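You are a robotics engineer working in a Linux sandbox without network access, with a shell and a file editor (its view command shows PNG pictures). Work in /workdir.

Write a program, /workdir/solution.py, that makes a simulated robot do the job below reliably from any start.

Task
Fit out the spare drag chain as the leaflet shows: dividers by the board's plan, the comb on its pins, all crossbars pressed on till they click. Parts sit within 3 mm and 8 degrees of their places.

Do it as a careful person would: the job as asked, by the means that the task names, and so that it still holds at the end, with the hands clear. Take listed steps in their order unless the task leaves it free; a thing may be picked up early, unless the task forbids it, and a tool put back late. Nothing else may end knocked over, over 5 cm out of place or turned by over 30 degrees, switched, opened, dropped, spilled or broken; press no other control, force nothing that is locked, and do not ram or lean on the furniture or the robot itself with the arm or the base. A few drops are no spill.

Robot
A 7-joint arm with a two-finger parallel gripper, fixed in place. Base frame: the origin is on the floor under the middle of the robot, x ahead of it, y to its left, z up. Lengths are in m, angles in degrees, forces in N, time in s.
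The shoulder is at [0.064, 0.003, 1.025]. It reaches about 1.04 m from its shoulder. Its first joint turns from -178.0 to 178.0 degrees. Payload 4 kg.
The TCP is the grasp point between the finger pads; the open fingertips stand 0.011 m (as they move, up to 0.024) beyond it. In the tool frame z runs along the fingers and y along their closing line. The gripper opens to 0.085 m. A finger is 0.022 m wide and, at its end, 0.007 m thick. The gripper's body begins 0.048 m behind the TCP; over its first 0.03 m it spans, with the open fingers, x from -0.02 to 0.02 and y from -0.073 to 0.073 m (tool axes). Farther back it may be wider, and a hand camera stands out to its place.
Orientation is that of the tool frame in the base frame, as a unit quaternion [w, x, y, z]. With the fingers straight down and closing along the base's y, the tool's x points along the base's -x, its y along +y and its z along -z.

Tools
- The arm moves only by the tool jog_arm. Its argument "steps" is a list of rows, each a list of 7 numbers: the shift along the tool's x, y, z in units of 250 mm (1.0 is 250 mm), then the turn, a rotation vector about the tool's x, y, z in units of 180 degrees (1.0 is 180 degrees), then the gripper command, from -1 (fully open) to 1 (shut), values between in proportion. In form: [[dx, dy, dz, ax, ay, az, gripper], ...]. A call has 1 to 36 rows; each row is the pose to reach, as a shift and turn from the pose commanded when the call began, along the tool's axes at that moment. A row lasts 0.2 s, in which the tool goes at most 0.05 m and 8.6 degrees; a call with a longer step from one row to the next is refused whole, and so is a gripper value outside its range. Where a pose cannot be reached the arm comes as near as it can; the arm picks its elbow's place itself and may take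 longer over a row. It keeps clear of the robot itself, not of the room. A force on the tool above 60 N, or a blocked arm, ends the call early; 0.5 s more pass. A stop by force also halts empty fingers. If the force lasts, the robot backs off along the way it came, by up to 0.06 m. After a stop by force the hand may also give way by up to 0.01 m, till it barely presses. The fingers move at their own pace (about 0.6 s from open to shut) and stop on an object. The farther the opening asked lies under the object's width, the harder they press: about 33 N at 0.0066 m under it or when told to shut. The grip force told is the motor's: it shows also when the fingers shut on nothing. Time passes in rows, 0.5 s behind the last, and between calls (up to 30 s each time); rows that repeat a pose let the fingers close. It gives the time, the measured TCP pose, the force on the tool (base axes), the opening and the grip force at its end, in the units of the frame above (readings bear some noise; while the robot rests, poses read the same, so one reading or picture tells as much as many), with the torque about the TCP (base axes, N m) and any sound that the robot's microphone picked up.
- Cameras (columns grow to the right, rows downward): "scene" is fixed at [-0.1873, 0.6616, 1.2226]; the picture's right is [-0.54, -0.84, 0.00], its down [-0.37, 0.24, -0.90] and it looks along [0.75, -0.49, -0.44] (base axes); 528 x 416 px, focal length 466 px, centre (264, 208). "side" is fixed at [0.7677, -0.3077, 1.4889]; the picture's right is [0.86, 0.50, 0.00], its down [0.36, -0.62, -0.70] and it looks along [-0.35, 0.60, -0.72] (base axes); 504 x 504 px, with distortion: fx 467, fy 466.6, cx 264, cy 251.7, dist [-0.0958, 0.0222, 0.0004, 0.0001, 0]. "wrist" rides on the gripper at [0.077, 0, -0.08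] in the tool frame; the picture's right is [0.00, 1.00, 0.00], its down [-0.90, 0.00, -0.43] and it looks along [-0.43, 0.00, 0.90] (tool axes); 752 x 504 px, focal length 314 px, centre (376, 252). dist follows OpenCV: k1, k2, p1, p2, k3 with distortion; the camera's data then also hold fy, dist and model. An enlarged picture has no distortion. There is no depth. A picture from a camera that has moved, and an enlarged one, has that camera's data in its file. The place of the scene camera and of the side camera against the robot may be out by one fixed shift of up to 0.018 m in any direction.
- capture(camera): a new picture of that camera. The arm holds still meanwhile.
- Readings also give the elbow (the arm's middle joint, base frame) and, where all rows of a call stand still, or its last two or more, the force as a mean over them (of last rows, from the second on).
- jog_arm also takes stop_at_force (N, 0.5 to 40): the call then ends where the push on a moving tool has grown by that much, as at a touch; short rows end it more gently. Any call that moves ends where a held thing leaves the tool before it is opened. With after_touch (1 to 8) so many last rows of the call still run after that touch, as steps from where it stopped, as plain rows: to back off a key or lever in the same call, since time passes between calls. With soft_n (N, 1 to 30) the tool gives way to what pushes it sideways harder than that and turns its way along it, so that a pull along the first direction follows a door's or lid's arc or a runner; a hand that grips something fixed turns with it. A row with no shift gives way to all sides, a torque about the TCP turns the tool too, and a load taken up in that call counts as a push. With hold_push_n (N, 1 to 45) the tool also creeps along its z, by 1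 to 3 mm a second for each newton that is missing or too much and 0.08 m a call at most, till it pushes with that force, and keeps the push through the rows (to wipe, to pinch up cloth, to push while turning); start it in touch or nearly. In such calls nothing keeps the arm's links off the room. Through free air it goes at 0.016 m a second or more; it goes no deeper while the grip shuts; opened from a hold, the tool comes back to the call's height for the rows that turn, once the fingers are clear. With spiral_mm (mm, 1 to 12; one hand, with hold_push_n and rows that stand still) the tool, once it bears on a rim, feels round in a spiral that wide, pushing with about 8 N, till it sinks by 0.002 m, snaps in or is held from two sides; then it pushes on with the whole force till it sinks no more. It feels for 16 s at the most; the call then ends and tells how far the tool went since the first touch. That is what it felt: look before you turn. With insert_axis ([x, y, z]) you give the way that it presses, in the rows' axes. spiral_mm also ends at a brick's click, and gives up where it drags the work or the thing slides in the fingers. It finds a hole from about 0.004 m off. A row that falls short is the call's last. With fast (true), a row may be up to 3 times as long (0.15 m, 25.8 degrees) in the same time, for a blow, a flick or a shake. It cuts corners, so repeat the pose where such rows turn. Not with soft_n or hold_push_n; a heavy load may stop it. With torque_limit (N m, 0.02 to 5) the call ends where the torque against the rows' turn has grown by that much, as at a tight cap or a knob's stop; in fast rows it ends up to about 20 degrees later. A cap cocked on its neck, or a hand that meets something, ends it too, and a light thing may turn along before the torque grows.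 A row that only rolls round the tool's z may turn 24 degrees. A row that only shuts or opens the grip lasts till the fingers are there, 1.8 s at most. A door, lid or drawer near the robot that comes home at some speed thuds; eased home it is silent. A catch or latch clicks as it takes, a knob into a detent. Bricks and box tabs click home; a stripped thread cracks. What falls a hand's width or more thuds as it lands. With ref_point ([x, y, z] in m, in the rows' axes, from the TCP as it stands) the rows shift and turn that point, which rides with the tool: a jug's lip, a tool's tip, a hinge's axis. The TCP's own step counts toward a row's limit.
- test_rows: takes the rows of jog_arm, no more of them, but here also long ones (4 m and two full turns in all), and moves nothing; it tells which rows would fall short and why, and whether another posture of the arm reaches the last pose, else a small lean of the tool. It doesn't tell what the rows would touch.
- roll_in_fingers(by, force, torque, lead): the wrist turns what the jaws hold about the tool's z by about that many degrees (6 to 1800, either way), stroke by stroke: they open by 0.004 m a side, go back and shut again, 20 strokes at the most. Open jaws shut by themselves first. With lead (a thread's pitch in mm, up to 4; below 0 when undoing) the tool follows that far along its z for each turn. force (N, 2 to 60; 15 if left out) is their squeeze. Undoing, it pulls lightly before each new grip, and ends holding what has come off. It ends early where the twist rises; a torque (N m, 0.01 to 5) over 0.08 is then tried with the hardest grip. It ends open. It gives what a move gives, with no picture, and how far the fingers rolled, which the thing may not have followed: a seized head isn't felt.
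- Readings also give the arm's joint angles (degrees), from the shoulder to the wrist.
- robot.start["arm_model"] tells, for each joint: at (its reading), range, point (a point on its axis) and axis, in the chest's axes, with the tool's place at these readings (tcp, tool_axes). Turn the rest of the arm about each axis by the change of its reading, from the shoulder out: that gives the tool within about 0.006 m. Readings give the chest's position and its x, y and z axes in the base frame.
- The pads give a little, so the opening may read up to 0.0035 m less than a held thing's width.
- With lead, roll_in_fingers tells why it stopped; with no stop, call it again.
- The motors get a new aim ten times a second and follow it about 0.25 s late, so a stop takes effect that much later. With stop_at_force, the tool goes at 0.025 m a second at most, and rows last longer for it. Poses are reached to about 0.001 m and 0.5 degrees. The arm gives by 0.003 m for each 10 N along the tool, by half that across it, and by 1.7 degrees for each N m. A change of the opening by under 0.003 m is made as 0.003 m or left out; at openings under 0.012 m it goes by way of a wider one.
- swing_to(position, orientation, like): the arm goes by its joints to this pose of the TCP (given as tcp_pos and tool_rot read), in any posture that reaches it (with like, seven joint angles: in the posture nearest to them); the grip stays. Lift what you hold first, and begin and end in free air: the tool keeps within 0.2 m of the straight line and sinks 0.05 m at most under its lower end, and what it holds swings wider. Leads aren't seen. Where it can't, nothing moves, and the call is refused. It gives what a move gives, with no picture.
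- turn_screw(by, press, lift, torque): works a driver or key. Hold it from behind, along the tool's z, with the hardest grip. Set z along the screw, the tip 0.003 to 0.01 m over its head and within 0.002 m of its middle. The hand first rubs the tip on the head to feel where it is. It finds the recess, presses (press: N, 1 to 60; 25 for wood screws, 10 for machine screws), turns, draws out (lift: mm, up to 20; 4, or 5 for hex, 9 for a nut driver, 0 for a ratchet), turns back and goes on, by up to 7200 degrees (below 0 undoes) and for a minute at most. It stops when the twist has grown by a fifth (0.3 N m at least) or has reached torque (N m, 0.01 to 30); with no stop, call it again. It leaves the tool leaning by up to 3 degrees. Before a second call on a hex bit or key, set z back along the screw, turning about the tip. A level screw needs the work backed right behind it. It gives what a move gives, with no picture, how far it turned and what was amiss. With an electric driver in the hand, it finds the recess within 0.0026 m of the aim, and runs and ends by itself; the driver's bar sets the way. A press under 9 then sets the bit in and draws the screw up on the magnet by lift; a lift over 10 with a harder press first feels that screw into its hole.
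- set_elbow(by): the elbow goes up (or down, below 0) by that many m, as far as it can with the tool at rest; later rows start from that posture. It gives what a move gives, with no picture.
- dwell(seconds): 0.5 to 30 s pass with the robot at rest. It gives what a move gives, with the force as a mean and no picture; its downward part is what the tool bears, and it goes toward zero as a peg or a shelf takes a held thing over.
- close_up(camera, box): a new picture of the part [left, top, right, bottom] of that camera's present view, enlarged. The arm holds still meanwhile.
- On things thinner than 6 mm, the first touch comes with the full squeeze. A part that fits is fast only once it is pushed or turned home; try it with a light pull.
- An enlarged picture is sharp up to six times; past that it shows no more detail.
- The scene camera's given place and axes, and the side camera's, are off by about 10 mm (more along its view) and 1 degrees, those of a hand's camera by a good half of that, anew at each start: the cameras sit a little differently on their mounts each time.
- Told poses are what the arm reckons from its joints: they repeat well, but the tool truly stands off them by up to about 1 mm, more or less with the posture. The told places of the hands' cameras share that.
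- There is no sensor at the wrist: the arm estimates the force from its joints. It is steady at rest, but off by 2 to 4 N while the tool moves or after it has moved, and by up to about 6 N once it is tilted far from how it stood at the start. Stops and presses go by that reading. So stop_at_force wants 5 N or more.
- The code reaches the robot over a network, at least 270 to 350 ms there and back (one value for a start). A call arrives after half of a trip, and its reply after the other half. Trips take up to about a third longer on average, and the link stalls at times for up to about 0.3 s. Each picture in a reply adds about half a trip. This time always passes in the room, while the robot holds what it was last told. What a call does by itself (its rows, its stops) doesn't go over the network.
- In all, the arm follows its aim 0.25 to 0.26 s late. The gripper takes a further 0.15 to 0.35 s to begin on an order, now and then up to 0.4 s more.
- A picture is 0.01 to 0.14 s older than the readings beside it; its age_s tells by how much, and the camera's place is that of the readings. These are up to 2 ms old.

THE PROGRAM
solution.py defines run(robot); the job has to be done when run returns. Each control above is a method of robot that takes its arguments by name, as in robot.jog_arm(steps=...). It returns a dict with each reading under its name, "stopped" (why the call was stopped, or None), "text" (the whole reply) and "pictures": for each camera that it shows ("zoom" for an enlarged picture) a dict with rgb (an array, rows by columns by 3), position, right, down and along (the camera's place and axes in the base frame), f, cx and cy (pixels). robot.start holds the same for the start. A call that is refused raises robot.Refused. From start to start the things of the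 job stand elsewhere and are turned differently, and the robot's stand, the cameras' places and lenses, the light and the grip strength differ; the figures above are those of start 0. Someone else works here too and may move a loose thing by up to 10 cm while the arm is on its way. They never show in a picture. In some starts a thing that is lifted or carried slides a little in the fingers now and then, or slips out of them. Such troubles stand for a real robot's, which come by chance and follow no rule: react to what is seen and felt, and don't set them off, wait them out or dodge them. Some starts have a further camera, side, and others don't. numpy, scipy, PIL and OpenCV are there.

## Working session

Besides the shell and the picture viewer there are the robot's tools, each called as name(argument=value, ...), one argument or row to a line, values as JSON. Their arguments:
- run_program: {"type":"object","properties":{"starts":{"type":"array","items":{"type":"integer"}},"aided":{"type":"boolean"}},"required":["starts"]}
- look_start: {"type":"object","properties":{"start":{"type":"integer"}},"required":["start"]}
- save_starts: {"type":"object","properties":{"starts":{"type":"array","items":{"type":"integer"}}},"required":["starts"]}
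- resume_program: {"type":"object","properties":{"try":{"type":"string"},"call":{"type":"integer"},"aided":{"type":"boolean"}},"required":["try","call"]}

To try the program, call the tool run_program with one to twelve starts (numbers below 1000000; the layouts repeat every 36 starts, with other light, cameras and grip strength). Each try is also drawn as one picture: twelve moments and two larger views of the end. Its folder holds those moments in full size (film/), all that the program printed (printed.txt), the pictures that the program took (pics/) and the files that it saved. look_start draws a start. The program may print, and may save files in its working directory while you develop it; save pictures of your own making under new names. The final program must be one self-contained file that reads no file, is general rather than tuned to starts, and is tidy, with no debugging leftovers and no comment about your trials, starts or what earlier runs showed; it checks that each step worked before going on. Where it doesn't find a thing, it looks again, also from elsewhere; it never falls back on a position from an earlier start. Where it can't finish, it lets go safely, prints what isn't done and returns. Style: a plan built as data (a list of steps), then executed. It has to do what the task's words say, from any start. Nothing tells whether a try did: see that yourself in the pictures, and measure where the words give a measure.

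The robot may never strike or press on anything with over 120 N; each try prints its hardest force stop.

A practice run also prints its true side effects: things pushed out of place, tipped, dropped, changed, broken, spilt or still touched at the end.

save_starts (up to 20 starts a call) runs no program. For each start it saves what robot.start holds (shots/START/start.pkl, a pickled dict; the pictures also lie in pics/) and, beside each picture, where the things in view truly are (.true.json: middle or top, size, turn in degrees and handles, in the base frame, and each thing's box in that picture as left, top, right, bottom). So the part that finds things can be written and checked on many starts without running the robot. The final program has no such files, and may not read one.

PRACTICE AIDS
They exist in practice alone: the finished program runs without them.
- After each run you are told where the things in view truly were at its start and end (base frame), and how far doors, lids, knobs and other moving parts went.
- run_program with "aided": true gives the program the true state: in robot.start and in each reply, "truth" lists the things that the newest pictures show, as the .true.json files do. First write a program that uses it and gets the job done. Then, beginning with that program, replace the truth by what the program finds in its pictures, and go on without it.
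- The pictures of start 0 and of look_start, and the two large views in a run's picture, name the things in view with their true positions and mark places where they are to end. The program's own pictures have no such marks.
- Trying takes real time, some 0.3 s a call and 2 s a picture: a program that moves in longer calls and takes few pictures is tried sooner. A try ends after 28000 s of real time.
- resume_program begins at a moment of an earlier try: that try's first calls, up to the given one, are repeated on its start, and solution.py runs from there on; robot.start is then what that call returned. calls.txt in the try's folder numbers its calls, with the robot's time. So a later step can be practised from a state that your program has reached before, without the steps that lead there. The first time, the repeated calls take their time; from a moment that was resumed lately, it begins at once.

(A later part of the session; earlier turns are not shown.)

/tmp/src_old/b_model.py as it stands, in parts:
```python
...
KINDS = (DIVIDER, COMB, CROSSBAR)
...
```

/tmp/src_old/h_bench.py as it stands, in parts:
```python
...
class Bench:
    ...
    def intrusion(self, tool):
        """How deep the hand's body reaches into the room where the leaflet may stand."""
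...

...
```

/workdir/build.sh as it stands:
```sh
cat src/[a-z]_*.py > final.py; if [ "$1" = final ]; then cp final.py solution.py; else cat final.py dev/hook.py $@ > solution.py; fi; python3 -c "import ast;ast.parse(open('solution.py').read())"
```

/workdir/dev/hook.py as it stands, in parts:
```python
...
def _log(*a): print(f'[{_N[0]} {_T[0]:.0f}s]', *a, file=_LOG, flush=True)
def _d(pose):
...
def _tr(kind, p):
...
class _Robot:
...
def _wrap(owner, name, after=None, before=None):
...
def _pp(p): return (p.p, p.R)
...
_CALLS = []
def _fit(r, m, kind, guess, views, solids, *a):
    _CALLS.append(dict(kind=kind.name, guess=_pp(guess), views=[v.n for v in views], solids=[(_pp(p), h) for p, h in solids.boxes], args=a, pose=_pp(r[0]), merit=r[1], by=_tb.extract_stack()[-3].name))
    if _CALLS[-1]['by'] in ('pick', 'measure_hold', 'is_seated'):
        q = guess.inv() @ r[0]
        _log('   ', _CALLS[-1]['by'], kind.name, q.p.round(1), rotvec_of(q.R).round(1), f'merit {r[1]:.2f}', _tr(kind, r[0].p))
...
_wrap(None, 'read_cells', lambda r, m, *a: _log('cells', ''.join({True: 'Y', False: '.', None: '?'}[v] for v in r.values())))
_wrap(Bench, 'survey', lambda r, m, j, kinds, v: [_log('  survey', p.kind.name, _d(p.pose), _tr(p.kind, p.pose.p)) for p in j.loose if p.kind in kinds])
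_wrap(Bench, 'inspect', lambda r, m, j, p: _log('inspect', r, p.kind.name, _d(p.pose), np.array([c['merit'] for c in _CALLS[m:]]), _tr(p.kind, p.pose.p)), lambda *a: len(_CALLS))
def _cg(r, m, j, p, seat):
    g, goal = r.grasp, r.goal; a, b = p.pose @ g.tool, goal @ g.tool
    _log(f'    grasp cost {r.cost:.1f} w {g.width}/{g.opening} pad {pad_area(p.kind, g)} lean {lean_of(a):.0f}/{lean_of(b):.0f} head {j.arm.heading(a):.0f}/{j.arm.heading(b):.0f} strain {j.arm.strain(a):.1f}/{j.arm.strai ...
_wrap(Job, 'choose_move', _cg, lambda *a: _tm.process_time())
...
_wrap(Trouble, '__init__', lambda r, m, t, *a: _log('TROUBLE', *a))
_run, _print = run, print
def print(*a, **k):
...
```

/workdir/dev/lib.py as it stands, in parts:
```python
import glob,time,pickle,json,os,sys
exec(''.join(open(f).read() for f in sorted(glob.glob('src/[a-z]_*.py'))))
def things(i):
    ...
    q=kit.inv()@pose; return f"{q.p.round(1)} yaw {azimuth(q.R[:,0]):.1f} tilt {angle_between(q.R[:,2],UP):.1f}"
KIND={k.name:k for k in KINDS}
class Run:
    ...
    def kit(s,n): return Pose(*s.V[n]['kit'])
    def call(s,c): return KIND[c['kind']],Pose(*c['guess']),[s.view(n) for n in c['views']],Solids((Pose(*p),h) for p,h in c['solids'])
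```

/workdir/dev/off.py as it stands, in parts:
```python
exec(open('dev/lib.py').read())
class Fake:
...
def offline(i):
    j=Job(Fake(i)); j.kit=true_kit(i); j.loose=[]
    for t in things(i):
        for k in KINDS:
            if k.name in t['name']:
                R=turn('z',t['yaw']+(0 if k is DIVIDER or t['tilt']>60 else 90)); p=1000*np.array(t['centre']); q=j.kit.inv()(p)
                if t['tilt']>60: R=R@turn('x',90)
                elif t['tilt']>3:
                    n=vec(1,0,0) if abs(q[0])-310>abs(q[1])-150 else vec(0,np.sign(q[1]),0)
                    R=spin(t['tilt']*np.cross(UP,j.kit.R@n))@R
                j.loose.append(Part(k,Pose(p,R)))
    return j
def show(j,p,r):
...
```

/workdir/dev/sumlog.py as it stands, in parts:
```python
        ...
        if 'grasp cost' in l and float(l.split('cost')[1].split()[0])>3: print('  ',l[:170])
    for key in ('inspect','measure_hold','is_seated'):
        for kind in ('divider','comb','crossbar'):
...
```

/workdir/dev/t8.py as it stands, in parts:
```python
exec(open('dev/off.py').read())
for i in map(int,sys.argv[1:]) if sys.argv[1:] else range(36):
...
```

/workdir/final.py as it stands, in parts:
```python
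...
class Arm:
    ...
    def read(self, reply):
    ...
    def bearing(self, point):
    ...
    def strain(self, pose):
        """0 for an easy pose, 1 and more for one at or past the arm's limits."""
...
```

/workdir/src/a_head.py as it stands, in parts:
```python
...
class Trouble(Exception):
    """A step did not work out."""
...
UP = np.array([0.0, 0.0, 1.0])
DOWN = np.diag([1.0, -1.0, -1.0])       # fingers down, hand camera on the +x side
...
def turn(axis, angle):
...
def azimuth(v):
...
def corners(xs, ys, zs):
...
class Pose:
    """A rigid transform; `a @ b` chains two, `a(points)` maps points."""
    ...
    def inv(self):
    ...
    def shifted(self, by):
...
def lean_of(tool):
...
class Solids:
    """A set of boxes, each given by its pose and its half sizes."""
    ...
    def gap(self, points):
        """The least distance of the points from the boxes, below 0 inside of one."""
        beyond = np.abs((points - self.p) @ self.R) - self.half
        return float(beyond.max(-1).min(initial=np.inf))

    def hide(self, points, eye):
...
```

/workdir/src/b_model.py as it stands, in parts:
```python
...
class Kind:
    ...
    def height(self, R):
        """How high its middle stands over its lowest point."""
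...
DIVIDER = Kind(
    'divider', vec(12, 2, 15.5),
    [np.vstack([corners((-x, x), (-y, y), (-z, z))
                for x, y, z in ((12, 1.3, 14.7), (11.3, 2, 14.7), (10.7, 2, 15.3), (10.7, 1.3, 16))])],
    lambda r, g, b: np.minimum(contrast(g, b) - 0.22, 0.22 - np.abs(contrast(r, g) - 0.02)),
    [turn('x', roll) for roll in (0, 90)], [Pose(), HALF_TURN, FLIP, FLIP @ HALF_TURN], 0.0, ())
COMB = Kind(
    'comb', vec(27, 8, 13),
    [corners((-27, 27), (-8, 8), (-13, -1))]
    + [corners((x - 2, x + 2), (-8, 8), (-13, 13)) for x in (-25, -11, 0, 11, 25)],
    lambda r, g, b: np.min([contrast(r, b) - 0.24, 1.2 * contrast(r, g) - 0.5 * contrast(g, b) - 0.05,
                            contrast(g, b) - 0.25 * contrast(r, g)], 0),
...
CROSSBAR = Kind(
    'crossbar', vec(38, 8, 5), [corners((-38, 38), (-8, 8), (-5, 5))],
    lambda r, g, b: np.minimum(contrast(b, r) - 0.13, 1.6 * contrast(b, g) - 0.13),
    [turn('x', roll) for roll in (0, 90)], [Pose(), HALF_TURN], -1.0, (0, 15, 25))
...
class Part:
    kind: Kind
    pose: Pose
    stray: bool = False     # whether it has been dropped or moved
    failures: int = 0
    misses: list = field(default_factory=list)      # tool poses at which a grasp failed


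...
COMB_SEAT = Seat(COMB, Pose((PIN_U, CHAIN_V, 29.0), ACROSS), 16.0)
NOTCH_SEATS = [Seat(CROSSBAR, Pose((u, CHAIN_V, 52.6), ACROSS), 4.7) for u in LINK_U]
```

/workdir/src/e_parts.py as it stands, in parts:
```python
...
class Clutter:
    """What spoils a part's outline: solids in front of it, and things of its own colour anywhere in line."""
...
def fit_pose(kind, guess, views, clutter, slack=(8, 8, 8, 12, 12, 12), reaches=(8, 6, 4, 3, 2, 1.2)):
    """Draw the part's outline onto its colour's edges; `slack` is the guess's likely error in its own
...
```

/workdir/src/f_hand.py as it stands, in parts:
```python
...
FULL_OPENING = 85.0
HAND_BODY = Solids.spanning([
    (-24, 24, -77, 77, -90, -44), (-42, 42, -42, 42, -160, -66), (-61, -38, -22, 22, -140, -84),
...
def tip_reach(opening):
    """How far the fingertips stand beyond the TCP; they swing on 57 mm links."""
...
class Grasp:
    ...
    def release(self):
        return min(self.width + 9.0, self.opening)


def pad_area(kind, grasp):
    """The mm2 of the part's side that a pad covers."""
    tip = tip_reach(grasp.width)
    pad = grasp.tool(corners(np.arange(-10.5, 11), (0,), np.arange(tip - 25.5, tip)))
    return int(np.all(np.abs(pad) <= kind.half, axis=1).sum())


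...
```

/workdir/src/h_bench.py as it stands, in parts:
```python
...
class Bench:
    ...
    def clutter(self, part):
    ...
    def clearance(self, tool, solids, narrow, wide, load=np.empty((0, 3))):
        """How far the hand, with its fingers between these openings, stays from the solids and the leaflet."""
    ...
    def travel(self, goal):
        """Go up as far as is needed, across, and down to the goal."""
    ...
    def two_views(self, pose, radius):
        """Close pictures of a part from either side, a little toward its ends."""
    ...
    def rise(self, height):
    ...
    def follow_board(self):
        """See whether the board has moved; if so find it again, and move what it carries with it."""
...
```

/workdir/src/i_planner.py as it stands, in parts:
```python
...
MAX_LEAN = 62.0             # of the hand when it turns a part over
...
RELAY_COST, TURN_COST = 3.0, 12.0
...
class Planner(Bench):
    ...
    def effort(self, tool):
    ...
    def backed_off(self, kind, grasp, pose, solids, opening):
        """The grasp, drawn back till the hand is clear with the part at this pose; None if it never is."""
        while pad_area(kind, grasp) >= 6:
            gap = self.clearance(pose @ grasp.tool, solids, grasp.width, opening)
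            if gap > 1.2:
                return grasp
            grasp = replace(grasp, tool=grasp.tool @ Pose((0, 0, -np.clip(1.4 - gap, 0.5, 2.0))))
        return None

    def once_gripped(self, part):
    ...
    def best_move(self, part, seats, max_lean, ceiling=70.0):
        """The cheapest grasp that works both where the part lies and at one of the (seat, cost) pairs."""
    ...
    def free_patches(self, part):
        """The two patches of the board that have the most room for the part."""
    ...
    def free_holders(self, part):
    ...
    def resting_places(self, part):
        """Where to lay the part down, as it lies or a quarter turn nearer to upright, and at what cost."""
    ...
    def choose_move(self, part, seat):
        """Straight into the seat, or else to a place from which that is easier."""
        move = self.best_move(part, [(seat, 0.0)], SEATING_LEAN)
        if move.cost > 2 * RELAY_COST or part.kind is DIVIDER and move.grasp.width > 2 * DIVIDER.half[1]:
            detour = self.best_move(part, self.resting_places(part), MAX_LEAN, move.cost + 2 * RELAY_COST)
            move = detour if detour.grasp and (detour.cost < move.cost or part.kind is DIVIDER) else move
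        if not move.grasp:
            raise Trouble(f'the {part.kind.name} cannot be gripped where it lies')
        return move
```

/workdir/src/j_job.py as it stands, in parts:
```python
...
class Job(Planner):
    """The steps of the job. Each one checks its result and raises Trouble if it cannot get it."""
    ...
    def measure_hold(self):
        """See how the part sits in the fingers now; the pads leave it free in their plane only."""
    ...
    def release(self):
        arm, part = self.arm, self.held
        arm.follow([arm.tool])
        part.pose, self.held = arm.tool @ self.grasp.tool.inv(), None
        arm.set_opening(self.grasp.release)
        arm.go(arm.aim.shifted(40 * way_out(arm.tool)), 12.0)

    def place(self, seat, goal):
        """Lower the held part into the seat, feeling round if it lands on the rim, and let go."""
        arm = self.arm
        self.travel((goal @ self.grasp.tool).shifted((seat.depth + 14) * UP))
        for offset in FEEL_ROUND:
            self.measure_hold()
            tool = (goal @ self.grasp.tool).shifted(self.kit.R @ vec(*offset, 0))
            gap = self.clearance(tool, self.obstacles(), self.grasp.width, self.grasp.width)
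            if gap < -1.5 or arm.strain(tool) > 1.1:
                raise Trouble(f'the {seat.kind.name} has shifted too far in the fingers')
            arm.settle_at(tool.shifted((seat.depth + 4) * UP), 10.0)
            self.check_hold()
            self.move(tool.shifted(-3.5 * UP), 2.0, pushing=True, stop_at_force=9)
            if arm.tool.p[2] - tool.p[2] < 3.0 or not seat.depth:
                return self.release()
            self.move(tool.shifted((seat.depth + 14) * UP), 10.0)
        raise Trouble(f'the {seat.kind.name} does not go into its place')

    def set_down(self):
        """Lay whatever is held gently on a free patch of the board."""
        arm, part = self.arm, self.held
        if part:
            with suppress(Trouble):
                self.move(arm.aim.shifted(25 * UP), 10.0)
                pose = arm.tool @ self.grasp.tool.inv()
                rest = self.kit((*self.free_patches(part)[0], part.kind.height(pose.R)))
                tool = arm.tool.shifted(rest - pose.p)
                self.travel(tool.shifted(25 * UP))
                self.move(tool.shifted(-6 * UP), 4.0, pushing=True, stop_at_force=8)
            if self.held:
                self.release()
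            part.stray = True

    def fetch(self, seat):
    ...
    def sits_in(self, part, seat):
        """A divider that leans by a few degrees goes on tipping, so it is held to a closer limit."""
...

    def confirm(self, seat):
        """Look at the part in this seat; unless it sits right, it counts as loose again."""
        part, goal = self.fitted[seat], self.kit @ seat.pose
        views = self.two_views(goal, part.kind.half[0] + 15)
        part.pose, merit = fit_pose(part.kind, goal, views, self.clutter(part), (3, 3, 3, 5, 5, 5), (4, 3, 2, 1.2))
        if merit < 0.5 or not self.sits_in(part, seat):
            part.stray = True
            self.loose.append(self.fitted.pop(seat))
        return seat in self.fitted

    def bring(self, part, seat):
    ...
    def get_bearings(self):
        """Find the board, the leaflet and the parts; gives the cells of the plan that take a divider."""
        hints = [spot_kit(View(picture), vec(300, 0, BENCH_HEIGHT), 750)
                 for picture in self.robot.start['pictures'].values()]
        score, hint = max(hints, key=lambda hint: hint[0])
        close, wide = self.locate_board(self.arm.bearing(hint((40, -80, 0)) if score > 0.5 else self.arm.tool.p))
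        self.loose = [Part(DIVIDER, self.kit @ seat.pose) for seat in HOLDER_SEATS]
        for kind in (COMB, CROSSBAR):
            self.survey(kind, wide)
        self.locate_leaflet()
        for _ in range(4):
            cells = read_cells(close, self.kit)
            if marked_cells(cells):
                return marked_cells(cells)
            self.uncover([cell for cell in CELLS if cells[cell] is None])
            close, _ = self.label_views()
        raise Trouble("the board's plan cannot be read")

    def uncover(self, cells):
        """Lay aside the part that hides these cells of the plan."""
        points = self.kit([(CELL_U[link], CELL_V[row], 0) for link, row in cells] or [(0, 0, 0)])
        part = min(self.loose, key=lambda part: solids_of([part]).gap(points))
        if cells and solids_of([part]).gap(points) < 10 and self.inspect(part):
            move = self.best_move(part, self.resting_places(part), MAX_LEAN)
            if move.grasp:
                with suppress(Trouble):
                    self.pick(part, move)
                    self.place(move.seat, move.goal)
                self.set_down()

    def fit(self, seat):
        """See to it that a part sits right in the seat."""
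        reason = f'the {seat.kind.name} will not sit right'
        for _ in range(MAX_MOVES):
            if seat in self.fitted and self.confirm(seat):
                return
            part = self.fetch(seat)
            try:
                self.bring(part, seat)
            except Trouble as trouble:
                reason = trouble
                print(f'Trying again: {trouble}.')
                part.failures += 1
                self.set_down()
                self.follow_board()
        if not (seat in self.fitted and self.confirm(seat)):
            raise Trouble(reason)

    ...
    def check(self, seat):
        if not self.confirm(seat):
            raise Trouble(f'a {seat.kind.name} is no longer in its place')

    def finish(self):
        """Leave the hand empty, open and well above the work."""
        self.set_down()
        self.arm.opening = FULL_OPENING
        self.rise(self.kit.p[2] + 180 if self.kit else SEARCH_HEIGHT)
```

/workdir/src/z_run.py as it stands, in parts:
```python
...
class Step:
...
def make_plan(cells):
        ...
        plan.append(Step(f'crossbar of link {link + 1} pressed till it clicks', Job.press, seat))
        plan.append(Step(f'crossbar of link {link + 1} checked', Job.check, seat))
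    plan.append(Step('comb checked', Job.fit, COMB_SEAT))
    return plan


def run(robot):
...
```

View /workdir/start0/pics/000_scene.png

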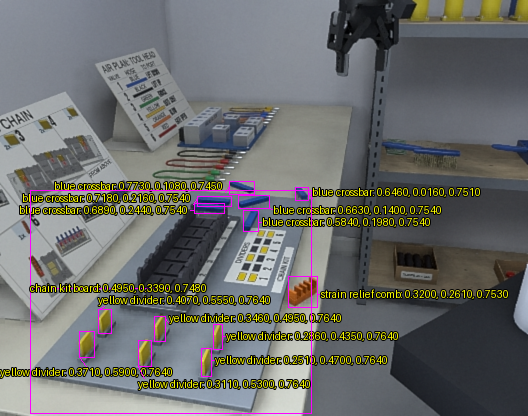

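View /workdir/start0/pics/000_side.png

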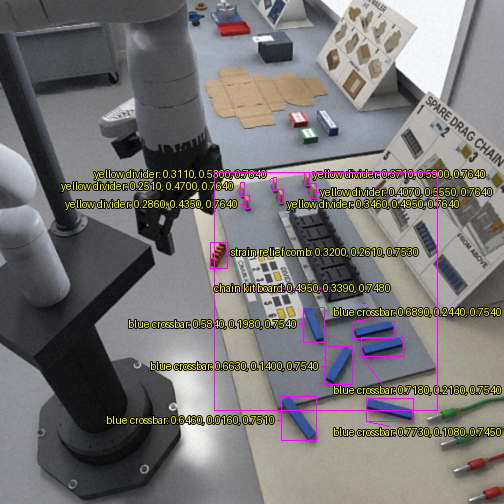

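```bash
cd /workdir && python3 - <<'EOF'
import re
def sub(f,a,b):
    s=open(f).read(); assert s.count(a)==1,(f,a,s.count(a)); open(f,'w').write(s.replace(a,b))
sub('src/b_model.py',"""    stray: bool = False     # whether it has been dropped or moved
""","""    stray: bool = False     # whether it has been dropped or moved
    laid_out: bool = False  # whether it stands upright in a place that was chosen for it
""")
sub('src/i_planner.py',"""        if move.cost > 2 * RELAY_COST or part.kind is DIVIDER and move.grasp.width > 2 * DIVIDER.half[1]:
            detour = self.best_move(part, self.resting_places(part), MAX_LEAN, move.cost + 2 * RELAY_COST)
            move = detour if detour.grasp and (detour.cost < move.cost or part.kind is DIVIDER) else move
""","""        if part.kind is DIVIDER and move.grasp and move.grasp.width > 2 * DIVIDER.half[1]:
            move.cost += TURN_COST          # only a grip on its faces holds it plumb
        if not move.grasp or move.cost > 2 * RELAY_COST and (part.stray or not part.laid_out):
            detour = self.best_move(part, self.resting_places(part), MAX_LEAN, move.cost)
            move = detour if detour.grasp else move
""")
sub('src/j_job.py',"""        arm = self.arm
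        self.travel((goal @ self.grasp.tool).shifted((seat.depth + 14) * UP))
""","""        arm, part = self.arm, self.held
        self.travel((goal @ self.grasp.tool).shifted((seat.depth + 14) * UP))
""")
sub('src/j_job.py',"""                return self.release()
""","""                part.stray, part.laid_out = False, seat.pose.R[2, 2] > 0.8
                return self.release()
""")
sub('src/j_job.py','''        """Lay whatever is held gently on a free patch of the board."""
        arm, part = self.arm, self.held
        if part:
            with suppress(Trouble):
                self.move(arm.aim.shifted(25 * UP), 10.0)
                pose = arm.tool @ self.grasp.tool.inv()
                rest = self.kit((*self.free_patches(part)[0], part.kind.height(pose.R)))
                tool = arm.tool.shifted(rest - pose.p)
                self.travel(tool.shifted(25 * UP))
                self.move(tool.shifted(-6 * UP), 4.0, pushing=True, stop_at_force=8)
            if self.held:
                self.release()
            part.stray = True
''','''        """Empty the hand gently: a divider goes into a free holder if it can, all else onto the board."""
        part = self.held
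        for way in (self.stand_in_holder, self.lay_on_board, self.release):
            if self.held:
                with suppress(Trouble):
                    way()
                part.stray = True
''')
sub('src/j_job.py','''    def set_down(self):
''','''    def stand_in_holder(self):
        self.move(self.arm.aim.shifted(25 * UP), 10.0)
        if self.held.kind is DIVIDER:
            self.measure_hold()
            goals = [(seat, self.kit @ seat.pose @ way) for seat in self.free_holders(self.held) for way in DIVIDER.ways]
            for seat, goal in sorted(goals, key=lambda option: self.effort(option[1] @ self.grasp.tool))[:1]:
                if lean_of(goal @ self.grasp.tool) < MAX_LEAN:
                    self.place(seat, goal)

    def lay_on_board(self):
        part, pose = self.held, self.arm.tool @ self.grasp.tool.inv()
        tool = self.arm.tool.shifted(self.kit((*self.free_patches(part)[0], part.kind.height(pose.R))) - pose.p)
        self.travel(tool.shifted(25 * UP))
        self.move(tool.shifted(-10 * UP), 4.0, pushing=True, stop_at_force=8)
        self.release()

    def set_down(self):
''')
sub('src/j_job.py','''    def confirm(self, seat):
        """Look at the part in this seat; unless it sits right, it counts as loose again."""
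        part, goal = self.fitted[seat], self.kit @ seat.pose
        views = self.two_views(goal, part.kind.half[0] + 15)
        part.pose, merit = fit_pose(part.kind, goal, views, self.clutter(part), (3, 3, 3, 5, 5, 5), (4, 3, 2, 1.2))
        if merit < 0.5 or not self.sits_in(part, seat):
            part.stray = True
            self.loose.append(self.fitted.pop(seat))
        return seat in self.fitted
''','''    def is_seen_in(self, seat):
        part, goal = self.fitted[seat], self.kit @ seat.pose
        views = self.two_views(goal, part.kind.half[0] + 15)
        part.pose, merit = fit_pose(part.kind, goal, views, self.clutter(part), (3, 3, 3, 5, 5, 5), (4, 3, 2, 1.2))
        return merit > 0.5 and self.sits_in(part, seat)

    def confirm(self, seat):
        """Look at the part in this seat; unless it sits right, it counts as loose again."""
        if seat in self.fitted and not self.is_seen_in(seat):
            self.fitted[seat].stray = True
            self.loose.append(self.fitted.pop(seat))
        return seat in self.fitted
''')
sub('src/j_job.py',"            if seat in self.fitted and self.confirm(seat):\n","            if self.confirm(seat):\n")
sub('src/j_job.py',"        if not (seat in self.fitted and self.confirm(seat)):\n","        if not self.confirm(seat):\n")
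sub('src/j_job.py',"""        if not self.confirm(seat):
            raise Trouble(f'a {seat.kind.name} is no longer in its place')
""","""        if not self.is_seen_in(seat):
            self.follow_board()
            if not self.is_seen_in(seat):
                raise Trouble(f'a {seat.kind.name} is not seen to be in its place')
""")
sub('src/j_job.py',"Part(DIVIDER, self.kit @ seat.pose) for seat","Part(DIVIDER, self.kit @ seat.pose, laid_out=True) for seat")
sub('src/j_job.py',"""        self.set_down()
        self.arm.opening = FULL_OPENING
        self.rise(""","""        with suppress(self.robot.Refused):
            self.set_down()
        self.rise(""")
sub('src/z_run.py',"""        plan.append(Step(f'crossbar of link {link + 1} checked', Job.check, seat))
    plan.append(Step('comb checked', Job.fit, COMB_SEAT))
    return plan
""","""    plan.append(Step('comb checked', Job.fit, COMB_SEAT))
    plan += [Step(f'crossbar of link {link + 1} checked', Job.check, seat) for link, seat in enumerate(NOTCH_SEATS)]
    return plan
""")
sub('src/j_job.py','"""Leave the hand empty, open and well above the work."""','"""Leave the hand empty and well above the work."""')

# dev tools
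sub('dev/hook.py',"def _fit(r, m, kind, guess, views, solids, *a):","def _fit(r, m, kind, guess, views, clutter, *a):")
sub('dev/hook.py',"solids=[(_pp(p), h) for p, h in solids.boxes],","solids=[(_pp(p), h) for p, h in clutter.solids.boxes], twins=[(_pp(p), h) for p, h in clutter.twins.boxes],")
sub('dev/hook.py',"'is_seated'","'is_seen_in'")
sub('dev/hook.py',"lambda r, m, j, kinds, v: [_log('  survey', p.kind.name, _d(p.pose), _tr(p.kind, p.pose.p)) for p in j.loose if p.kind in kinds])","lambda r, m, j, kind, v, **k: [_log('  survey', p.kind.name, _d(p.pose), _tr(p.kind, p.pose.p)) for p in j.loose if p.kind is kind])")
sub('dev/hook.py'," intr {j.intrusion(a):.0f}/{j.intrusion(b):.0f}","")
s=open('dev/hook.py').read()
s=s[:s.index('_run, _print')]+'''_wrap(None, 'spot_leaflet', lambda r, m, v, kit: _log('leaflet', round(r[0], 2), r[1].p.round(), round(azimuth(r[1].R[:, 0]), 1), _d(r[1])))
_wrap(None, 'ribs_seen', lambda r, m, *a: _log('    ribs', r and round(r, 1)))
for _n in ('fit', 'press'): _wrap(Job, _n, None, lambda j, seat, _n=_n: _log('STEP', _n, seat.kind.name, seat.pose.p.round()))
_run = run
def run(robot):
    try: _run(_Robot(robot))
    finally:
        _log('end cpu', round(_tm.process_time()))
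        _pk.dump((_VIEWS, _CALLS), open('dev.pkl', 'wb'))
'''
open('dev/hook.py','w').write(s)
sub('dev/lib.py',"KIND={k.name:k for k in KINDS}","KINDS=(DIVIDER,COMB,CROSSBAR); KIND={k.name:k for k in KINDS}")
sub('dev/lib.py',"Solids((Pose(*p),h) for p,h in c['solids'])","Clutter(Solids((Pose(*p),h) for p,h in c['solids']),Solids((Pose(*p),h) for p,h in c.get('twins',[])))")
sub('dev/off.py'," intr {j.intrusion(a):.0f}/{j.intrusion(b):.0f}","")
sub('dev/off.py',"j.loose.append(Part(k,Pose(p,R)))\n","j.loose.append(Part(k,Pose(p,R),laid_out=k is DIVIDER))\n        if 'leaflet' in t['name'] or 'card' in t['name']: print('',end='')\n")
sub('dev/sumlog.py',"'is_seated'","'is_seen_in'")
EOF
python3 - <<'EOF'
exec(open('/workdir/dev/lib.py').read().replace("glob.glob('src/","glob.glob('/workdir/src/"))
import os; os.chdir('/workdir')
for i in (1,7,9):
    print(i,[(t['name'],t['centre'],t.get('yaw'),t.get('size')) for t in things(i) if not any(k in t['name'] for k in ('divider','crossbar','comb'))])
EOF
ls runs; ls runs/014_start1 runs/014_start1/film
```

```text
1 [('spare drag chain', [0.488, 0.332, 0.775], -45.0, [0.33, 0.11, 0.052]), ('chain kit board', [0.46, 0.304, 0.748], -45.0, [0.62, 0.3, 0.016]), ('green bead box', [0.237, 0.767, 0.751], -45.0, [0.05, 0.045, 0.022])]
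7 [('green hose plug', [0.786, 0.071, 0.747], -45.0, [0.014, 0.014, 0.062]), ('green hose plug', [0.818, 0.039, 0.747], -45.0, [0.014, 0.014, 0.062]), ('red hose plug', [0.849, 0.008, 0.747], -45.0, [0.014, 0.014, 0.062])]
9 [('spare drag chain', [0.346, 0.474, 0.775], -45.0, [0.33, 0.11, 0.052]), ('chain kit board', [0.318, 0.445, 0.748], -45.0, [0.62, 0.3, 0.016]), ('green hose plug', [0.68, 0.248, 0.747], -45.0, [0.014, 0.014, 0.062])]
002_start1
004_start0
005_start0
006_start0
007_start0
008_start0
009_start0
010_start0
011_start0
011_start4
012_start11
012_start14
012_start20
012_start23
012_start27
012_start35
012_start7
012_start8
013_start0
014_start1
014_start13
014_start14
014_start2
014_start23
014_start3
014_start5
014_start6
015_start3
runs/014_start1:
calls.txt
dev.pkl
film
film.png
log.txt
pics
printed.txt
solution.py

runs/014_start1/film:
00_0s.png
01_25s.png
02_72s.png
03_98s.png
04_127s.png
05_179s.png
06_225s.png
07_316s.png
08_395s.png
09_486s.png
10_669s.png
11_727s.png
```

```bash
cd /workdir && sh build.sh && (python3 dev/t8.py $(seq 0 17) > /tmp/a.txt 2>&1 & python3 dev/t8.py $(seq 18 35) > /tmp/b.txt 2>&1; wait); wc -l /tmp/a.txt /tmp/b.txt; cat /tmp/a.txt /tmp/b.txt | cut -c1-200 | head -90
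```

```text
Still running in the background as job /tmp/bash_jobs.1000/4d185f9383a8 (pid 3832).
```

```bash
cat /tmp/a.txt /tmp/b.txt | cut -c1-200 | head -50; uptime; ps aux | grep t8 | head
```

```text
 09:11:52 up  2:21,  0 users,  load average: 2.03, 1.76, 1.03
agent     3867  0.0  0.0   4320  2652 ?        S    09:11   0:00 grep t8
```

```bash
kill -- -$(cat /tmp/bash_jobs.1000/4d185f9383a8/pid); cd /workdir && timeout 200 python3 -u -m cProfile -s cumtime dev/t8.py 1 2>&1 | head -50 | cut -c1-200
```

```text
         8155982 function calls (8139152 primitive calls) in 55.836 seconds

   Ordered by: cumulative time

   ncalls  tottime  percall  cumtime  percall filename:lineno(function)
    536/1    0.028    0.000   55.845   55.845 {built-in method builtins.exec}
        1    0.001    0.001   55.845   55.845 t8.py:1(<module>)
       13    0.002    0.000   55.276    4.252 <string>:1146(choose_move)
       13    0.067    0.005   55.274    4.252 <string>:1079(best_move)
     1040    0.272    0.000   51.977    0.050 <string>:1061(backed_off)
    19040    0.730    0.000   46.726    0.002 <string>:840(clearance)
    38080   16.789    0.000   44.359    0.001 <string>:120(gap)
   120844   27.767    0.000   27.767    0.000 {method 'reduce' of 'numpy.ufunc' objects}
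    38080    0.061    0.000   27.177    0.001 {method 'max' of 'numpy.ndarray' objects}
    38080    0.028    0.000   27.116    0.001 _methods.py:41(_amax)
    20100    0.319    0.000    4.074    0.000 <string>:686(pad_area)
    20173    0.842    0.000    2.719    0.000 <string>:61(corners)
   308302    2.046    0.000    2.046    0.000 {built-in method numpy.array}
    52117    0.568    0.000    1.914    0.000 numeric.py:1556(cross)
       72    0.003    0.000    1.375    0.019 __init__.py:1(<module>)
   156351    0.316    0.000    1.220    0.000 numeric.py:1482(moveaxis)
   122421    1.123    0.000    1.149    0.000 <string>:74(__call__)
    16861    0.182    0.000    1.106    0.000 <string>:693(all_grasps)
     4488    0.009    0.000    1.079    0.000 <string>:1057(effort)
    23621    0.108    0.000    1.061    0.000 <string>:53(angle_between)
     4488    0.098    0.000    0.940    0.000 <string>:737(strain)
    19739    0.021    0.000    0.897    0.000 <string>:92(lean_of)
   312702    0.481    0.000    0.759    0.000 numeric.py:1420(normalize_axis_tuple)
    19054    0.062    0.000    0.620    0.000 <string>:117(at)
    79771    0.100    0.000    0.605    0.000 fromnumeric.py:51(_wrapfunc)
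    83163    0.166    0.000    0.566    0.000 <string>:71(__matmul__)
    19107    0.133    0.000    0.561    0.000 <string>:99(__init__)
    647/6    0.003    0.000    0.529    0.088 <frozen importlib._bootstrap>:1349(_find_and_load)
    645/6    0.002    0.000    0.529    0.088 <frozen importlib._bootstrap>:1304(_find_and_load_unlocked)
    618/7    0.002    0.000    0.528    0.075 <frozen importlib._bootstrap>:911(_load_unlocked)
    505/7    0.001    0.000    0.528    0.075 <frozen importlib._bootstrap_external>:1017(exec_module)
  1524/13    0.002    0.000    0.527    0.041 <frozen importlib._bootstrap>:480(_call_with_frames_removed)
    75864    0.151    0.000    0.467    0.000 fromnumeric.py:41(_wrapit)
    22413    0.079    0.000    0.424    0.000 fromnumeric.py:2241(clip)
    38080    0.031    0.000    0.393    0.000 {method 'min' of 'numpy.ndarray' objects}
    19048    0.264    0.000    0.392    0.000 shape_base.py:220(vstack)
  525/210    0.001    0.000    0.378    0.002 <frozen importlib._bootstrap>:1398(_handle_fromlist)
   512/79    0.001    0.000    0.364    0.005 {built-in method builtins.__import__}
    38080    0.016    0.000    0.362    0.000 _methods.py:45(_amin)
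    20299    0.051    0.000    0.350    0.000 fromnumeric.py:2589(all)
    20324    0.076    0.000    0.299    0.000 fromnumeric.py:89(_wrapreduction_any_all)
        2    0.000    0.000    0.290    0.145 _support_alternative_backends.py:1(<module>)
    57333    0.030    0.000    0.290    0.000 fromnumeric.py:211(reshape)
61330/60214    0.027    0.000    0.285    0.000 {built-in method builtins.hasattr}
   118711    0.080    0.000    0.236    0.000 <string>:68(__init__)
```

```bash
cd /workdir && python3 - <<'EOF'
def sub(f,a,b):
    s=open(f).read(); assert s.count(a)==1,(f,a,s.count(a)); open(f,'w').write(s.replace(a,b))
sub('src/a_head.py',"""        beyond = np.abs((points - self.p) @ self.R) - self.half
        return float(beyond.max(-1).min(initial=np.inf))
""","""        local = self.R.transpose(0, 2, 1) @ points.T - (self.p @ self.R).transpose(0, 2, 1)
        return float((np.abs(local) - self.half.transpose(0, 2, 1)).max(1).min(initial=np.inf))
""")
sub('src/i_planner.py',"""        while pad_area(kind, grasp) >= 6:
            gap = self.clearance(pose @ grasp.tool, solids, grasp.width, opening)
            if gap > 1.2:
                return grasp
            grasp = replace(grasp, tool=grasp.tool @ Pose((0, 0, -np.clip(1.4 - gap, 0.5, 2.0))))
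        return None
""","""        def is_clear(grasp):
            return self.clearance(pose @ grasp.tool, solids, grasp.width, opening) > 1.2

        if is_clear(grasp):
            return grasp
        for step in (16, 8, 4, 2, 1, 0.5):
            trial = grasp.drawn_back(step)
            if pad_area(kind, trial) >= 6 and not is_clear(trial):
                grasp = trial
        grasp = grasp.drawn_back(0.5)
        return grasp if pad_area(kind, grasp) >= 6 else None
""")
sub('src/f_hand.py',"""        return min(self.width + 9.0, self.opening)
""","""        return min(self.width + 9.0, self.opening)

    def drawn_back(self, by):
        return replace(self, tool=self.tool @ Pose((0, 0, -by)))
""")
sub('src/f_hand.py',"""    tip = tip_reach(grasp.width)
    pad = grasp.tool(corners(np.arange(-10.5, 11), (0,), np.arange(tip - 25.5, tip)))
""","""    pad = grasp.tool(PAD + tip_reach(grasp.width) * UP)
""")
sub('src/f_hand.py',"""HAND_BODY = ""","""PAD = corners(np.arange(-10.5, 11), (0,), np.arange(-25.5, 0))      # a point for each mm2, from the fingertip
HAND_BODY = """)
EOF
timeout 200 python3 -u -m cProfile -s cumtime dev/t8.py 1 2>&1 | head -22 | cut -c1-200
```

```text
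         6445432 function calls (6428603 primitive calls) in 10.069 seconds

   Ordered by: cumulative time

   ncalls  tottime  percall  cumtime  percall filename:lineno(function)
    536/1    0.028    0.000   10.074   10.074 {built-in method builtins.exec}
        1    0.000    0.000   10.074   10.074 t8.py:1(<module>)
       13    0.001    0.000    9.550    0.735 <string>:1154(choose_move)
       13    0.053    0.004    9.548    0.734 <string>:1087(best_move)
     1040    0.015    0.000    6.401    0.006 <string>:1064(backed_off)
     4468    0.018    0.000    5.942    0.001 <string>:1066(is_clear)
     4468    0.466    0.000    5.899    0.001 <string>:843(clearance)
     8936    4.605    0.001    5.062    0.001 <string>:120(gap)
    52117    0.559    0.000    1.925    0.000 numeric.py:1556(cross)
       72    0.003    0.000    1.281    0.018 __init__.py:1(<module>)
   156351    0.323    0.000    1.239    0.000 numeric.py:1482(moveaxis)
    16861    0.181    0.000    1.115    0.000 <string>:696(all_grasps)
    23621    0.105    0.000    1.071    0.000 <string>:53(angle_between)
     4488    0.007    0.000    1.041    0.000 <string>:1060(effort)
    19739    0.021    0.000    0.907    0.000 <string>:92(lean_of)
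     4488    0.089    0.000    0.901    0.000 <string>:740(strain)
   312702    0.480    0.000    0.769    0.000 numeric.py:1420(normalize_axis_tuple)
```

```bash
cd /workdir && export OMP_NUM_THREADS=1 OPENBLAS_NUM_THREADS=1 && (timeout 550 python3 -u dev/t8.py $(seq 0 17) > /tmp/a.txt 2>&1 & timeout 550 python3 -u dev/t8.py $(seq 18 35) > /tmp/b.txt 2>&1; wait); wc -l /tmp/a.txt /tmp/b.txt; cat /tmp/a.txt /tmp/b.txt | cut -c1-200 | head -70
```

```text
  26 /tmp/a.txt
  28 /tmp/b.txt
  54 total
2 divider [-264.9   89.7   15. ] yaw 0.0 tilt 0.0 c 15.0 w 24.0/40.0 pad 85 lean 10/10 head -29/3 strain 0.0/0.0 to [109.  29.  30.] yaw 0 roll 0 0.5s
3 divider [-214.7   90.4   15. ] yaw 0.0 tilt 0.0 c 14.9 w 24.0/40.0 pad 84 lean 5/5 head -16/-8 strain 0.2/0.0 to [-109.   51.   30.] yaw 0 roll 0 0.5s
3 divider [-264.9   89.7   15. ] yaw 0.0 tilt 0.0 c 15.0 w 24.0/40.0 pad 85 lean 10/10 head -20/11 strain 0.0/0.0 to [109.  29.  30.] yaw 0 roll 0 0.4s
4 divider [-214.7   90.4   15. ] yaw 0.0 tilt 0.0 c 14.9 w 24.0/40.0 pad 84 lean 5/5 head -16/-8 strain 0.2/0.0 to [-109.   51.   30.] yaw 0 roll 0 0.5s
4 divider [-264.9   89.7   15. ] yaw 0.0 tilt 0.0 c 15.0 w 24.0/40.0 pad 85 lean 10/10 head -20/11 strain 0.0/0.0 to [109.  29.  30.] yaw 0 roll 0 0.4s
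5 divider [-214.7   90.4   15. ] yaw 0.0 tilt 0.0 c 14.9 w 24.0/40.0 pad 84 lean 5/5 head -16/-8 strain 0.2/0.0 to [-109.   51.   30.] yaw 0 roll 0 0.5s
5 divider [-264.9   89.7   15. ] yaw 0.0 tilt 0.0 c 15.0 w 24.0/40.0 pad 85 lean 10/10 head -20/11 strain 0.0/0.0 to [109.  29.  30.] yaw 0 roll 0 0.4s
7 crossbar [240.7 152.    5. ] yaw 32.5 tilt 19.0 NONE
7 crossbar [353.9 161.9  -4. ] yaw 101.0 tilt 0.0 c 13.2 w 16.0/32.0 pad 46 lean 50/50 head 47/-73 strain 0.0/0.0 to [-125.  -85.    5.] yaw 30 roll 0 1.8s
7 crossbar [-125.  -85.    5.] yaw 30.0 tilt 0.0 c 0.8 w 16.0/32.0 pad 165 lean 5/5 head 111/20 strain 0.1/0.0 to [109.  40.  53.] yaw -90 roll 0 0.2s
8 crossbar [ 304.7 -164.5   -4. ] yaw 180.0 tilt 0.0 c 3.1 w 76.0/85.0 pad 64 lean 0/0 head 39/-82 strain 0.0/0.0 to [109.  40.  53.] yaw 90 roll 0 0.6s
9 crossbar [239.8 180.   -4. ] yaw 1.0 tilt 0.0 c 32.2 w 16.0/32.0 pad 6 lean 60/60 head -84/63 strain 0.7/0.0 to [-125.  -85.    5.] yaw 180 roll 0 1.7s
9 crossbar [-125.  -85.    5.] yaw 180.0 tilt 0.0 c 0.5 w 16.0/32.0 pad 198 lean 0/0 head 58/-12 strain 0.0/0.0 to [22. 40. 53.] yaw 90 roll 0 0.2s
10 crossbar [111.  144.5   5. ] yaw 176.0 tilt 0.0 c 7.2 w 76.0/85.0 pad 71 lean 20/20 head 2/-109 strain 0.0/0.0 to [-125.  -85.    5.] yaw 90 roll 0 1.2s
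10 crossbar [-125.  -85.    5.] yaw 90.0 tilt 0.0 c 0.5 w 16.0/32.0 pad 198 lean 0/0 head -19/-14 strain 0.0/0.0 to [-109.   40.   53.] yaw 90 roll 0 0.1s
10 crossbar [250.3 176.4  -4. ] yaw 6.0 tilt 0.0 c 32.4 w 16.0/32.0 pad 6 lean 60/60 head -70/76 strain 0.6/0.0 to [-125.  -85.    5.] yaw 180 roll 0 1.0s
10 crossbar [-125.  -85.    5.] yaw 180.0 tilt 0.0 c 0.5 w 16.0/32.0 pad 198 lean 0/0 head -109/3 strain 0.0/0.0 to [65. 40. 53.] yaw -90 roll 0 0.2s
11 crossbar [164.8 153.8   5. ] yaw 53.2 tilt 14.0 c 12.4 w 16.0/25.0 pad 50 lean 39/50 head -19/-76 strain 0.2/0.0 to [-125.  -85.    5.] yaw 30 roll 0 0.7s
11 crossbar [-125.  -85.    5.] yaw 30.0 tilt 0.0 c 0.5 w 16.0/32.0 pad 198 lean 0/0 head 107/-5 strain 0.0/0.0 to [-65.  40.  53.] yaw -90 roll 0 0.2s
12 divider [-264.9   89.7   15. ] yaw 0.0 tilt 0.0 c 15.0 w 24.0/40.0 pad 85 lean 10/10 head -29/3 strain 0.0/0.0 to [109.  29.  30.] yaw 0 roll 0 0.5s
14 crossbar [182.8 142.9   5. ] yaw -149.0 tilt 0.0 c 8.2 w 16.0/32.0 pad 34 lean 30/30 head -51/-20 strain 0.0/0.9 to [-109.   40.   53.] yaw -90 roll 0 1.8s
14 crossbar [329.9  92.   -1. ] yaw -113.0 tilt 90.0 c 14.8 w 76.0/85.0 pad 26 lean 15/50 head 89/-118 strain 0.0/0.0 to [-125.  -85.    8.] yaw 90 roll 25 2.6s
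14 crossbar [-125.  -85.    5.] yaw 90.0 tilt 0.0 c 0.5 w 16.0/32.0 pad 198 lean 0/0 head -27/-2 strain 0.0/0.0 to [65. 40. 53.] yaw 90 roll 0 0.2s
17 crossbar [251.8 172.9   2. ] yaw 124.3 tilt 9.0 c 29.9 w 16.0/32.0 pad 6 lean 53/60 head 54/-78 strain 0.0/0.0 to [-125.  -85.    5.] yaw 30 roll 0 1.3s
17 crossbar [-125.  -85.    5.] yaw 30.0 tilt 0.0 c 0.5 w 16.0/32.0 pad 198 lean 0/0 head 107/4 strain 0.0/0.0 to [22. 40. 53.] yaw -90 roll 0 0.2s
17 crossbar [330.3  90.2   2. ] yaw 144.7 tilt 9.0 c 5.4 w 76.0/85.0 pad 31 lean 9/10 head -7/102 strain 0.4/0.0 to [109.  40.  53.] yaw -90 roll 0 0.2s
18 crossbar [253.8 170.7   2. ] yaw 131.4 tilt 10.0 c 29.9 w 16.0/32.0 pad 6 lean 53/60 head 59/-87 strain 0.0/0.0 to [-125.  -85.    5.] yaw 30 roll 0 2.4s
18 crossbar [-125.  -85.    5.] yaw 30.0 tilt 0.0 c 0.5 w 16.0/32.0 pad 198 lean 0/0 head 99/-1 strain 0.0/0.0 to [22. 40. 53.] yaw -90 roll 0 0.3s
19 divider [-215.3   89.9   15. ] yaw 0.0 tilt 0.0 c 15.0 w 24.0/40.0 pad 85 lean 10/10 head -20/-12 strain 0.0/0.0 to [-109.   51.   30.] yaw 0 roll 0 0.4s
19 divider [-264.7   89.9   15. ] yaw 0.0 tilt 0.0 c 15.4 w 24.0/40.0 pad 82 lean 15/15 head -24/7 strain 0.0/0.0 to [109.  29.  30.] yaw 0 roll 0 0.3s
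21 divider [-265.5   90.3   15. ] yaw 0.0 tilt 0.0 c 15.0 w 24.0/40.0 pad 85 lean 10/10 head -29/3 strain 0.0/0.0 to [109.  29.  30.] yaw 0 roll 0 0.5s
22 divider [-214.7   89.7   15. ] yaw 0.0 tilt 0.0 c 14.8 w 24.0/40.0 pad 84 lean 5/5 head -12/-4 strain 0.0/0.0 to [-109.   51.   30.] yaw 0 roll 0 0.5s
22 divider [-264.9   90.4   15. ] yaw 0.0 tilt 0.0 c 14.9 w 24.0/40.0 pad 84 lean 5/5 head -16/16 strain 0.2/0.0 to [109.  29.  30.] yaw 0 roll 0 0.5s
22 crossbar [312.1  25.4   5. ] yaw 176.9 tilt 13.0 c 3.6 w 16.0/32.0 pad 147 lean 12/25 head -62/12 strain 0.6/0.5 to [65. 40. 53.] yaw -90 roll 0 0.4s
23 comb [ -33.3 -172.2   -1. ] yaw 106.0 tilt 90.0 c 13.3 w 54.0/70.0 pad 49 lean 20/55 head -83/-111 strain 0.0/0.0 to [-125.  -85.   15.] yaw 90 roll 15 2.8s
23 comb [-125.  -85.   13.] yaw 90.0 tilt 0.0 c 0.2 w 16.0/32.0 pad 440 lean 0/0 head -19/-17 strain 0.0/0.0 to [-149.   40.   29.] yaw 90 roll 0 0.1s
24 divider [-264.9   89.7   15. ] yaw 0.0 tilt 0.0 c 15.0 w 24.0/40.0 pad 85 lean 10/10 head -29/3 strain 0.0/0.0 to [109.  29.  30.] yaw 0 roll 0 0.5s
26 divider [-214.7   90.4   15. ] yaw 0.0 tilt 0.0 c 14.9 w 24.0/40.0 pad 84 lean 5/5 head -16/-8 strain 0.2/0.0 to [-109.   51.   30.] yaw 0 roll 0 0.5s
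26 divider [-264.9   89.7   15. ] yaw 0.0 tilt 0.0 c 15.0 w 24.0/40.0 pad 85 lean 10/10 head -20/11 strain 0.0/0.0 to [109.  29.  30.] yaw 0 roll 0 0.4s
26 crossbar [331.2  39.5   2. ] yaw 143.7 tilt 9.0 c 5.4 w 76.0/85.0 pad 31 lean 9/10 head -8/-83 strain 0.4/0.0 to [65. 40. 53.] yaw 90 roll 0 0.2s
28 divider [-265.5   90.3   15. ] yaw 0.0 tilt 0.0 c 15.0 w 24.0/40.0 pad 85 lean 10/10 head -29/3 strain 0.0/0.0 to [109.  29.  30.] yaw 0 roll 0 0.5s
28 crossbar [185.7 155.4   4. ] yaw 32.8 tilt 17.0 c 29.7 w 16.0/32.0 pad 6 lean 52/60 head -43/-89 strain 0.0/0.0 to [-125.  -85.    5.] yaw 30 roll 0 1.5s
28 crossbar [-125.  -85.    5.] yaw 30.0 tilt 0.0 c 0.5 w 16.0/32.0 pad 198 lean 0/0 head 96/-14 strain 0.0/0.0 to [-65.  40.  53.] yaw -90 roll 0 0.2s
28 crossbar [294.6 149.7   5. ] yaw -13.0 tilt 0.0 NONE
29 crossbar [314.3 118.7   5. ] yaw 138.1 tilt 14.0 c 7.5 w 76.0/85.0 pad 71 lean 15/20 head -13/-98 strain 0.4/0.0 to [-125.  -85.    5.] yaw 90 roll 0 0.7s
29 crossbar [-125.  -85.    5.] yaw 90.0 tilt 0.0 c 0.5 w 16.0/32.0 pad 198 lean 0/0 head -7/13 strain 0.0/0.0 to [65. 40. 53.] yaw 90 roll 0 0.2s
30 divider [-215.1   89.7   15. ] yaw 0.0 tilt 0.0 c 15.0 w 24.0/40.0 pad 85 lean 10/10 head -20/-12 strain 0.0/0.0 to [-109.   51.   30.] yaw 0 roll 0 0.4s
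30 divider [-265.3   90.4   15. ] yaw 0.0 tilt 0.0 c 15.4 w 24.0/40.0 pad 82 lean 15/15 head -24/7 strain 0.0/0.0 to [109.  29.  30.] yaw 0 roll 0 0.3s
32 crossbar [167.9 147.    5. ] yaw -169.0 tilt 0.0 c 10.0 w 76.0/85.0 pad 30 lean 25/25 head 33/-100 strain 0.2/0.0 to [-125.  -85.    5.] yaw 90 roll 0 2.1s
32 crossbar [-125.  -85.    5.] yaw 90.0 tilt 0.0 c 0.7 w 16.0/32.0 pad 165 lean 5/5 head -9/-5 strain 0.0/0.0 to [-109.   40.   53.] yaw 90 roll 0 0.2s
34 crossbar [238.9 148.1   5. ] yaw 157.0 tilt 0.0 NONE
35 divider [-214.7   89.7   15. ] yaw 0.0 tilt 0.0 c 14.8 w 24.0/40.0 pad 84 lean 5/5 head -12/-4 strain 0.0/0.0 to [-109.   51.   30.] yaw 0 roll 0 0.5s
35 divider [-264.9   90.4   15. ] yaw 0.0 tilt 0.0 c 14.9 w 24.0/40.0 pad 84 lean 5/5 head -16/16 strain 0.2/0.0 to [109.  29.  30.] yaw 0 roll 0 0.5s
35 crossbar [188.4 163.3  -1. ] yaw -177.0 tilt 90.0 NONE
```

```bash
cd /workdir && grep -h -B1 -A3 "w 24" runs/014_start{2,3,5}/log.txt | cut -c1-190 | head -40; python3 - <<'EOF'
exec(open('dev/off.py').read())
for i in (2,3,19,30):
    j=offline(i); a=j.arm
    print(i,a.upper_arm,a.forearm,a.hand,a.shoulder,j.kit.p)
    for uv in ((-265,90),(-215,90)):
        p=j.kit((*uv,30)); out=[]
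        for yaw in (0,180):
          for pitch in (-20,-10,0,10,20):
            t=Pose(p,j.kit.R@turn('y',pitch)@turn('z',yaw)@DOWN); out.append(f'{a.strain(t):.1f}')
        w=p+a.hand*UP-a.shoulder
        print(uv,round(np.linalg.norm(w)/(a.upper_arm+a.forearm),3),a.bearing(p),out)
EOF
```

```text
2 420.7305669903245 314.44454201019295 309.50006462034867 [  60.1   -0.1 1024.6] [388.84 445.26 749.  ]
(-265, 90) 0.991 73.59721515500347 ['2.7', '2.0', '1.2', '0.6', '0.0', '2.7', '2.0', '1.2', '0.6', '0.0']
(-215, 90) 0.961 70.0187940541524 ['2.0', '1.3', '0.6', '0.0', '0.0', '2.0', '1.3', '0.6', '0.0', '0.0']
3 420.7576974934624 314.38201284424656 309.50016155084637 [  59.9    0.  1024.8] [494.84 410.26 749.  ]
(-265, 90) 0.998 64.79875834128019 ['2.5', '1.9', '1.4', '0.9', '0.5', '2.5', '1.9', '1.4', '0.9', '0.5']
(-215, 90) 0.977 61.0285953286623 ['1.9', '1.4', '0.9', '0.6', '0.3', '1.9', '1.4', '0.9', '0.6', '0.3']
19 420.7234127072084 314.4090647548191 309.5000161550884 [  60.     0.2 1024.7] [459.67 445.26 749.  ]
(-265, 90) 1.022 68.3766536940485 ['3.1', '2.5', '1.8', '1.3', '0.8', '3.1', '2.5', '1.8', '1.3', '0.8']
(-215, 90) 0.997 64.77391472366564 ['2.5', '1.9', '1.3', '0.9', '0.5', '2.5', '1.9', '1.3', '0.9', '0.5']
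30 420.8739003549638 314.4710638516682 309.50008077543373 [  59.8    0.  1024.8] [459.67 445.43 749.  ]
(-265, 90) 1.023 68.3727681017741 ['3.1', '2.5', '1.9', '1.3', '0.9', '3.1', '2.5', '1.9', '1.3', '0.9']
(-215, 90) 0.998 64.77198161012188 ['2.5', '1.9', '1.4', '0.9', '0.5', '2.5', '1.9', '1.4', '0.9', '0.5']
```

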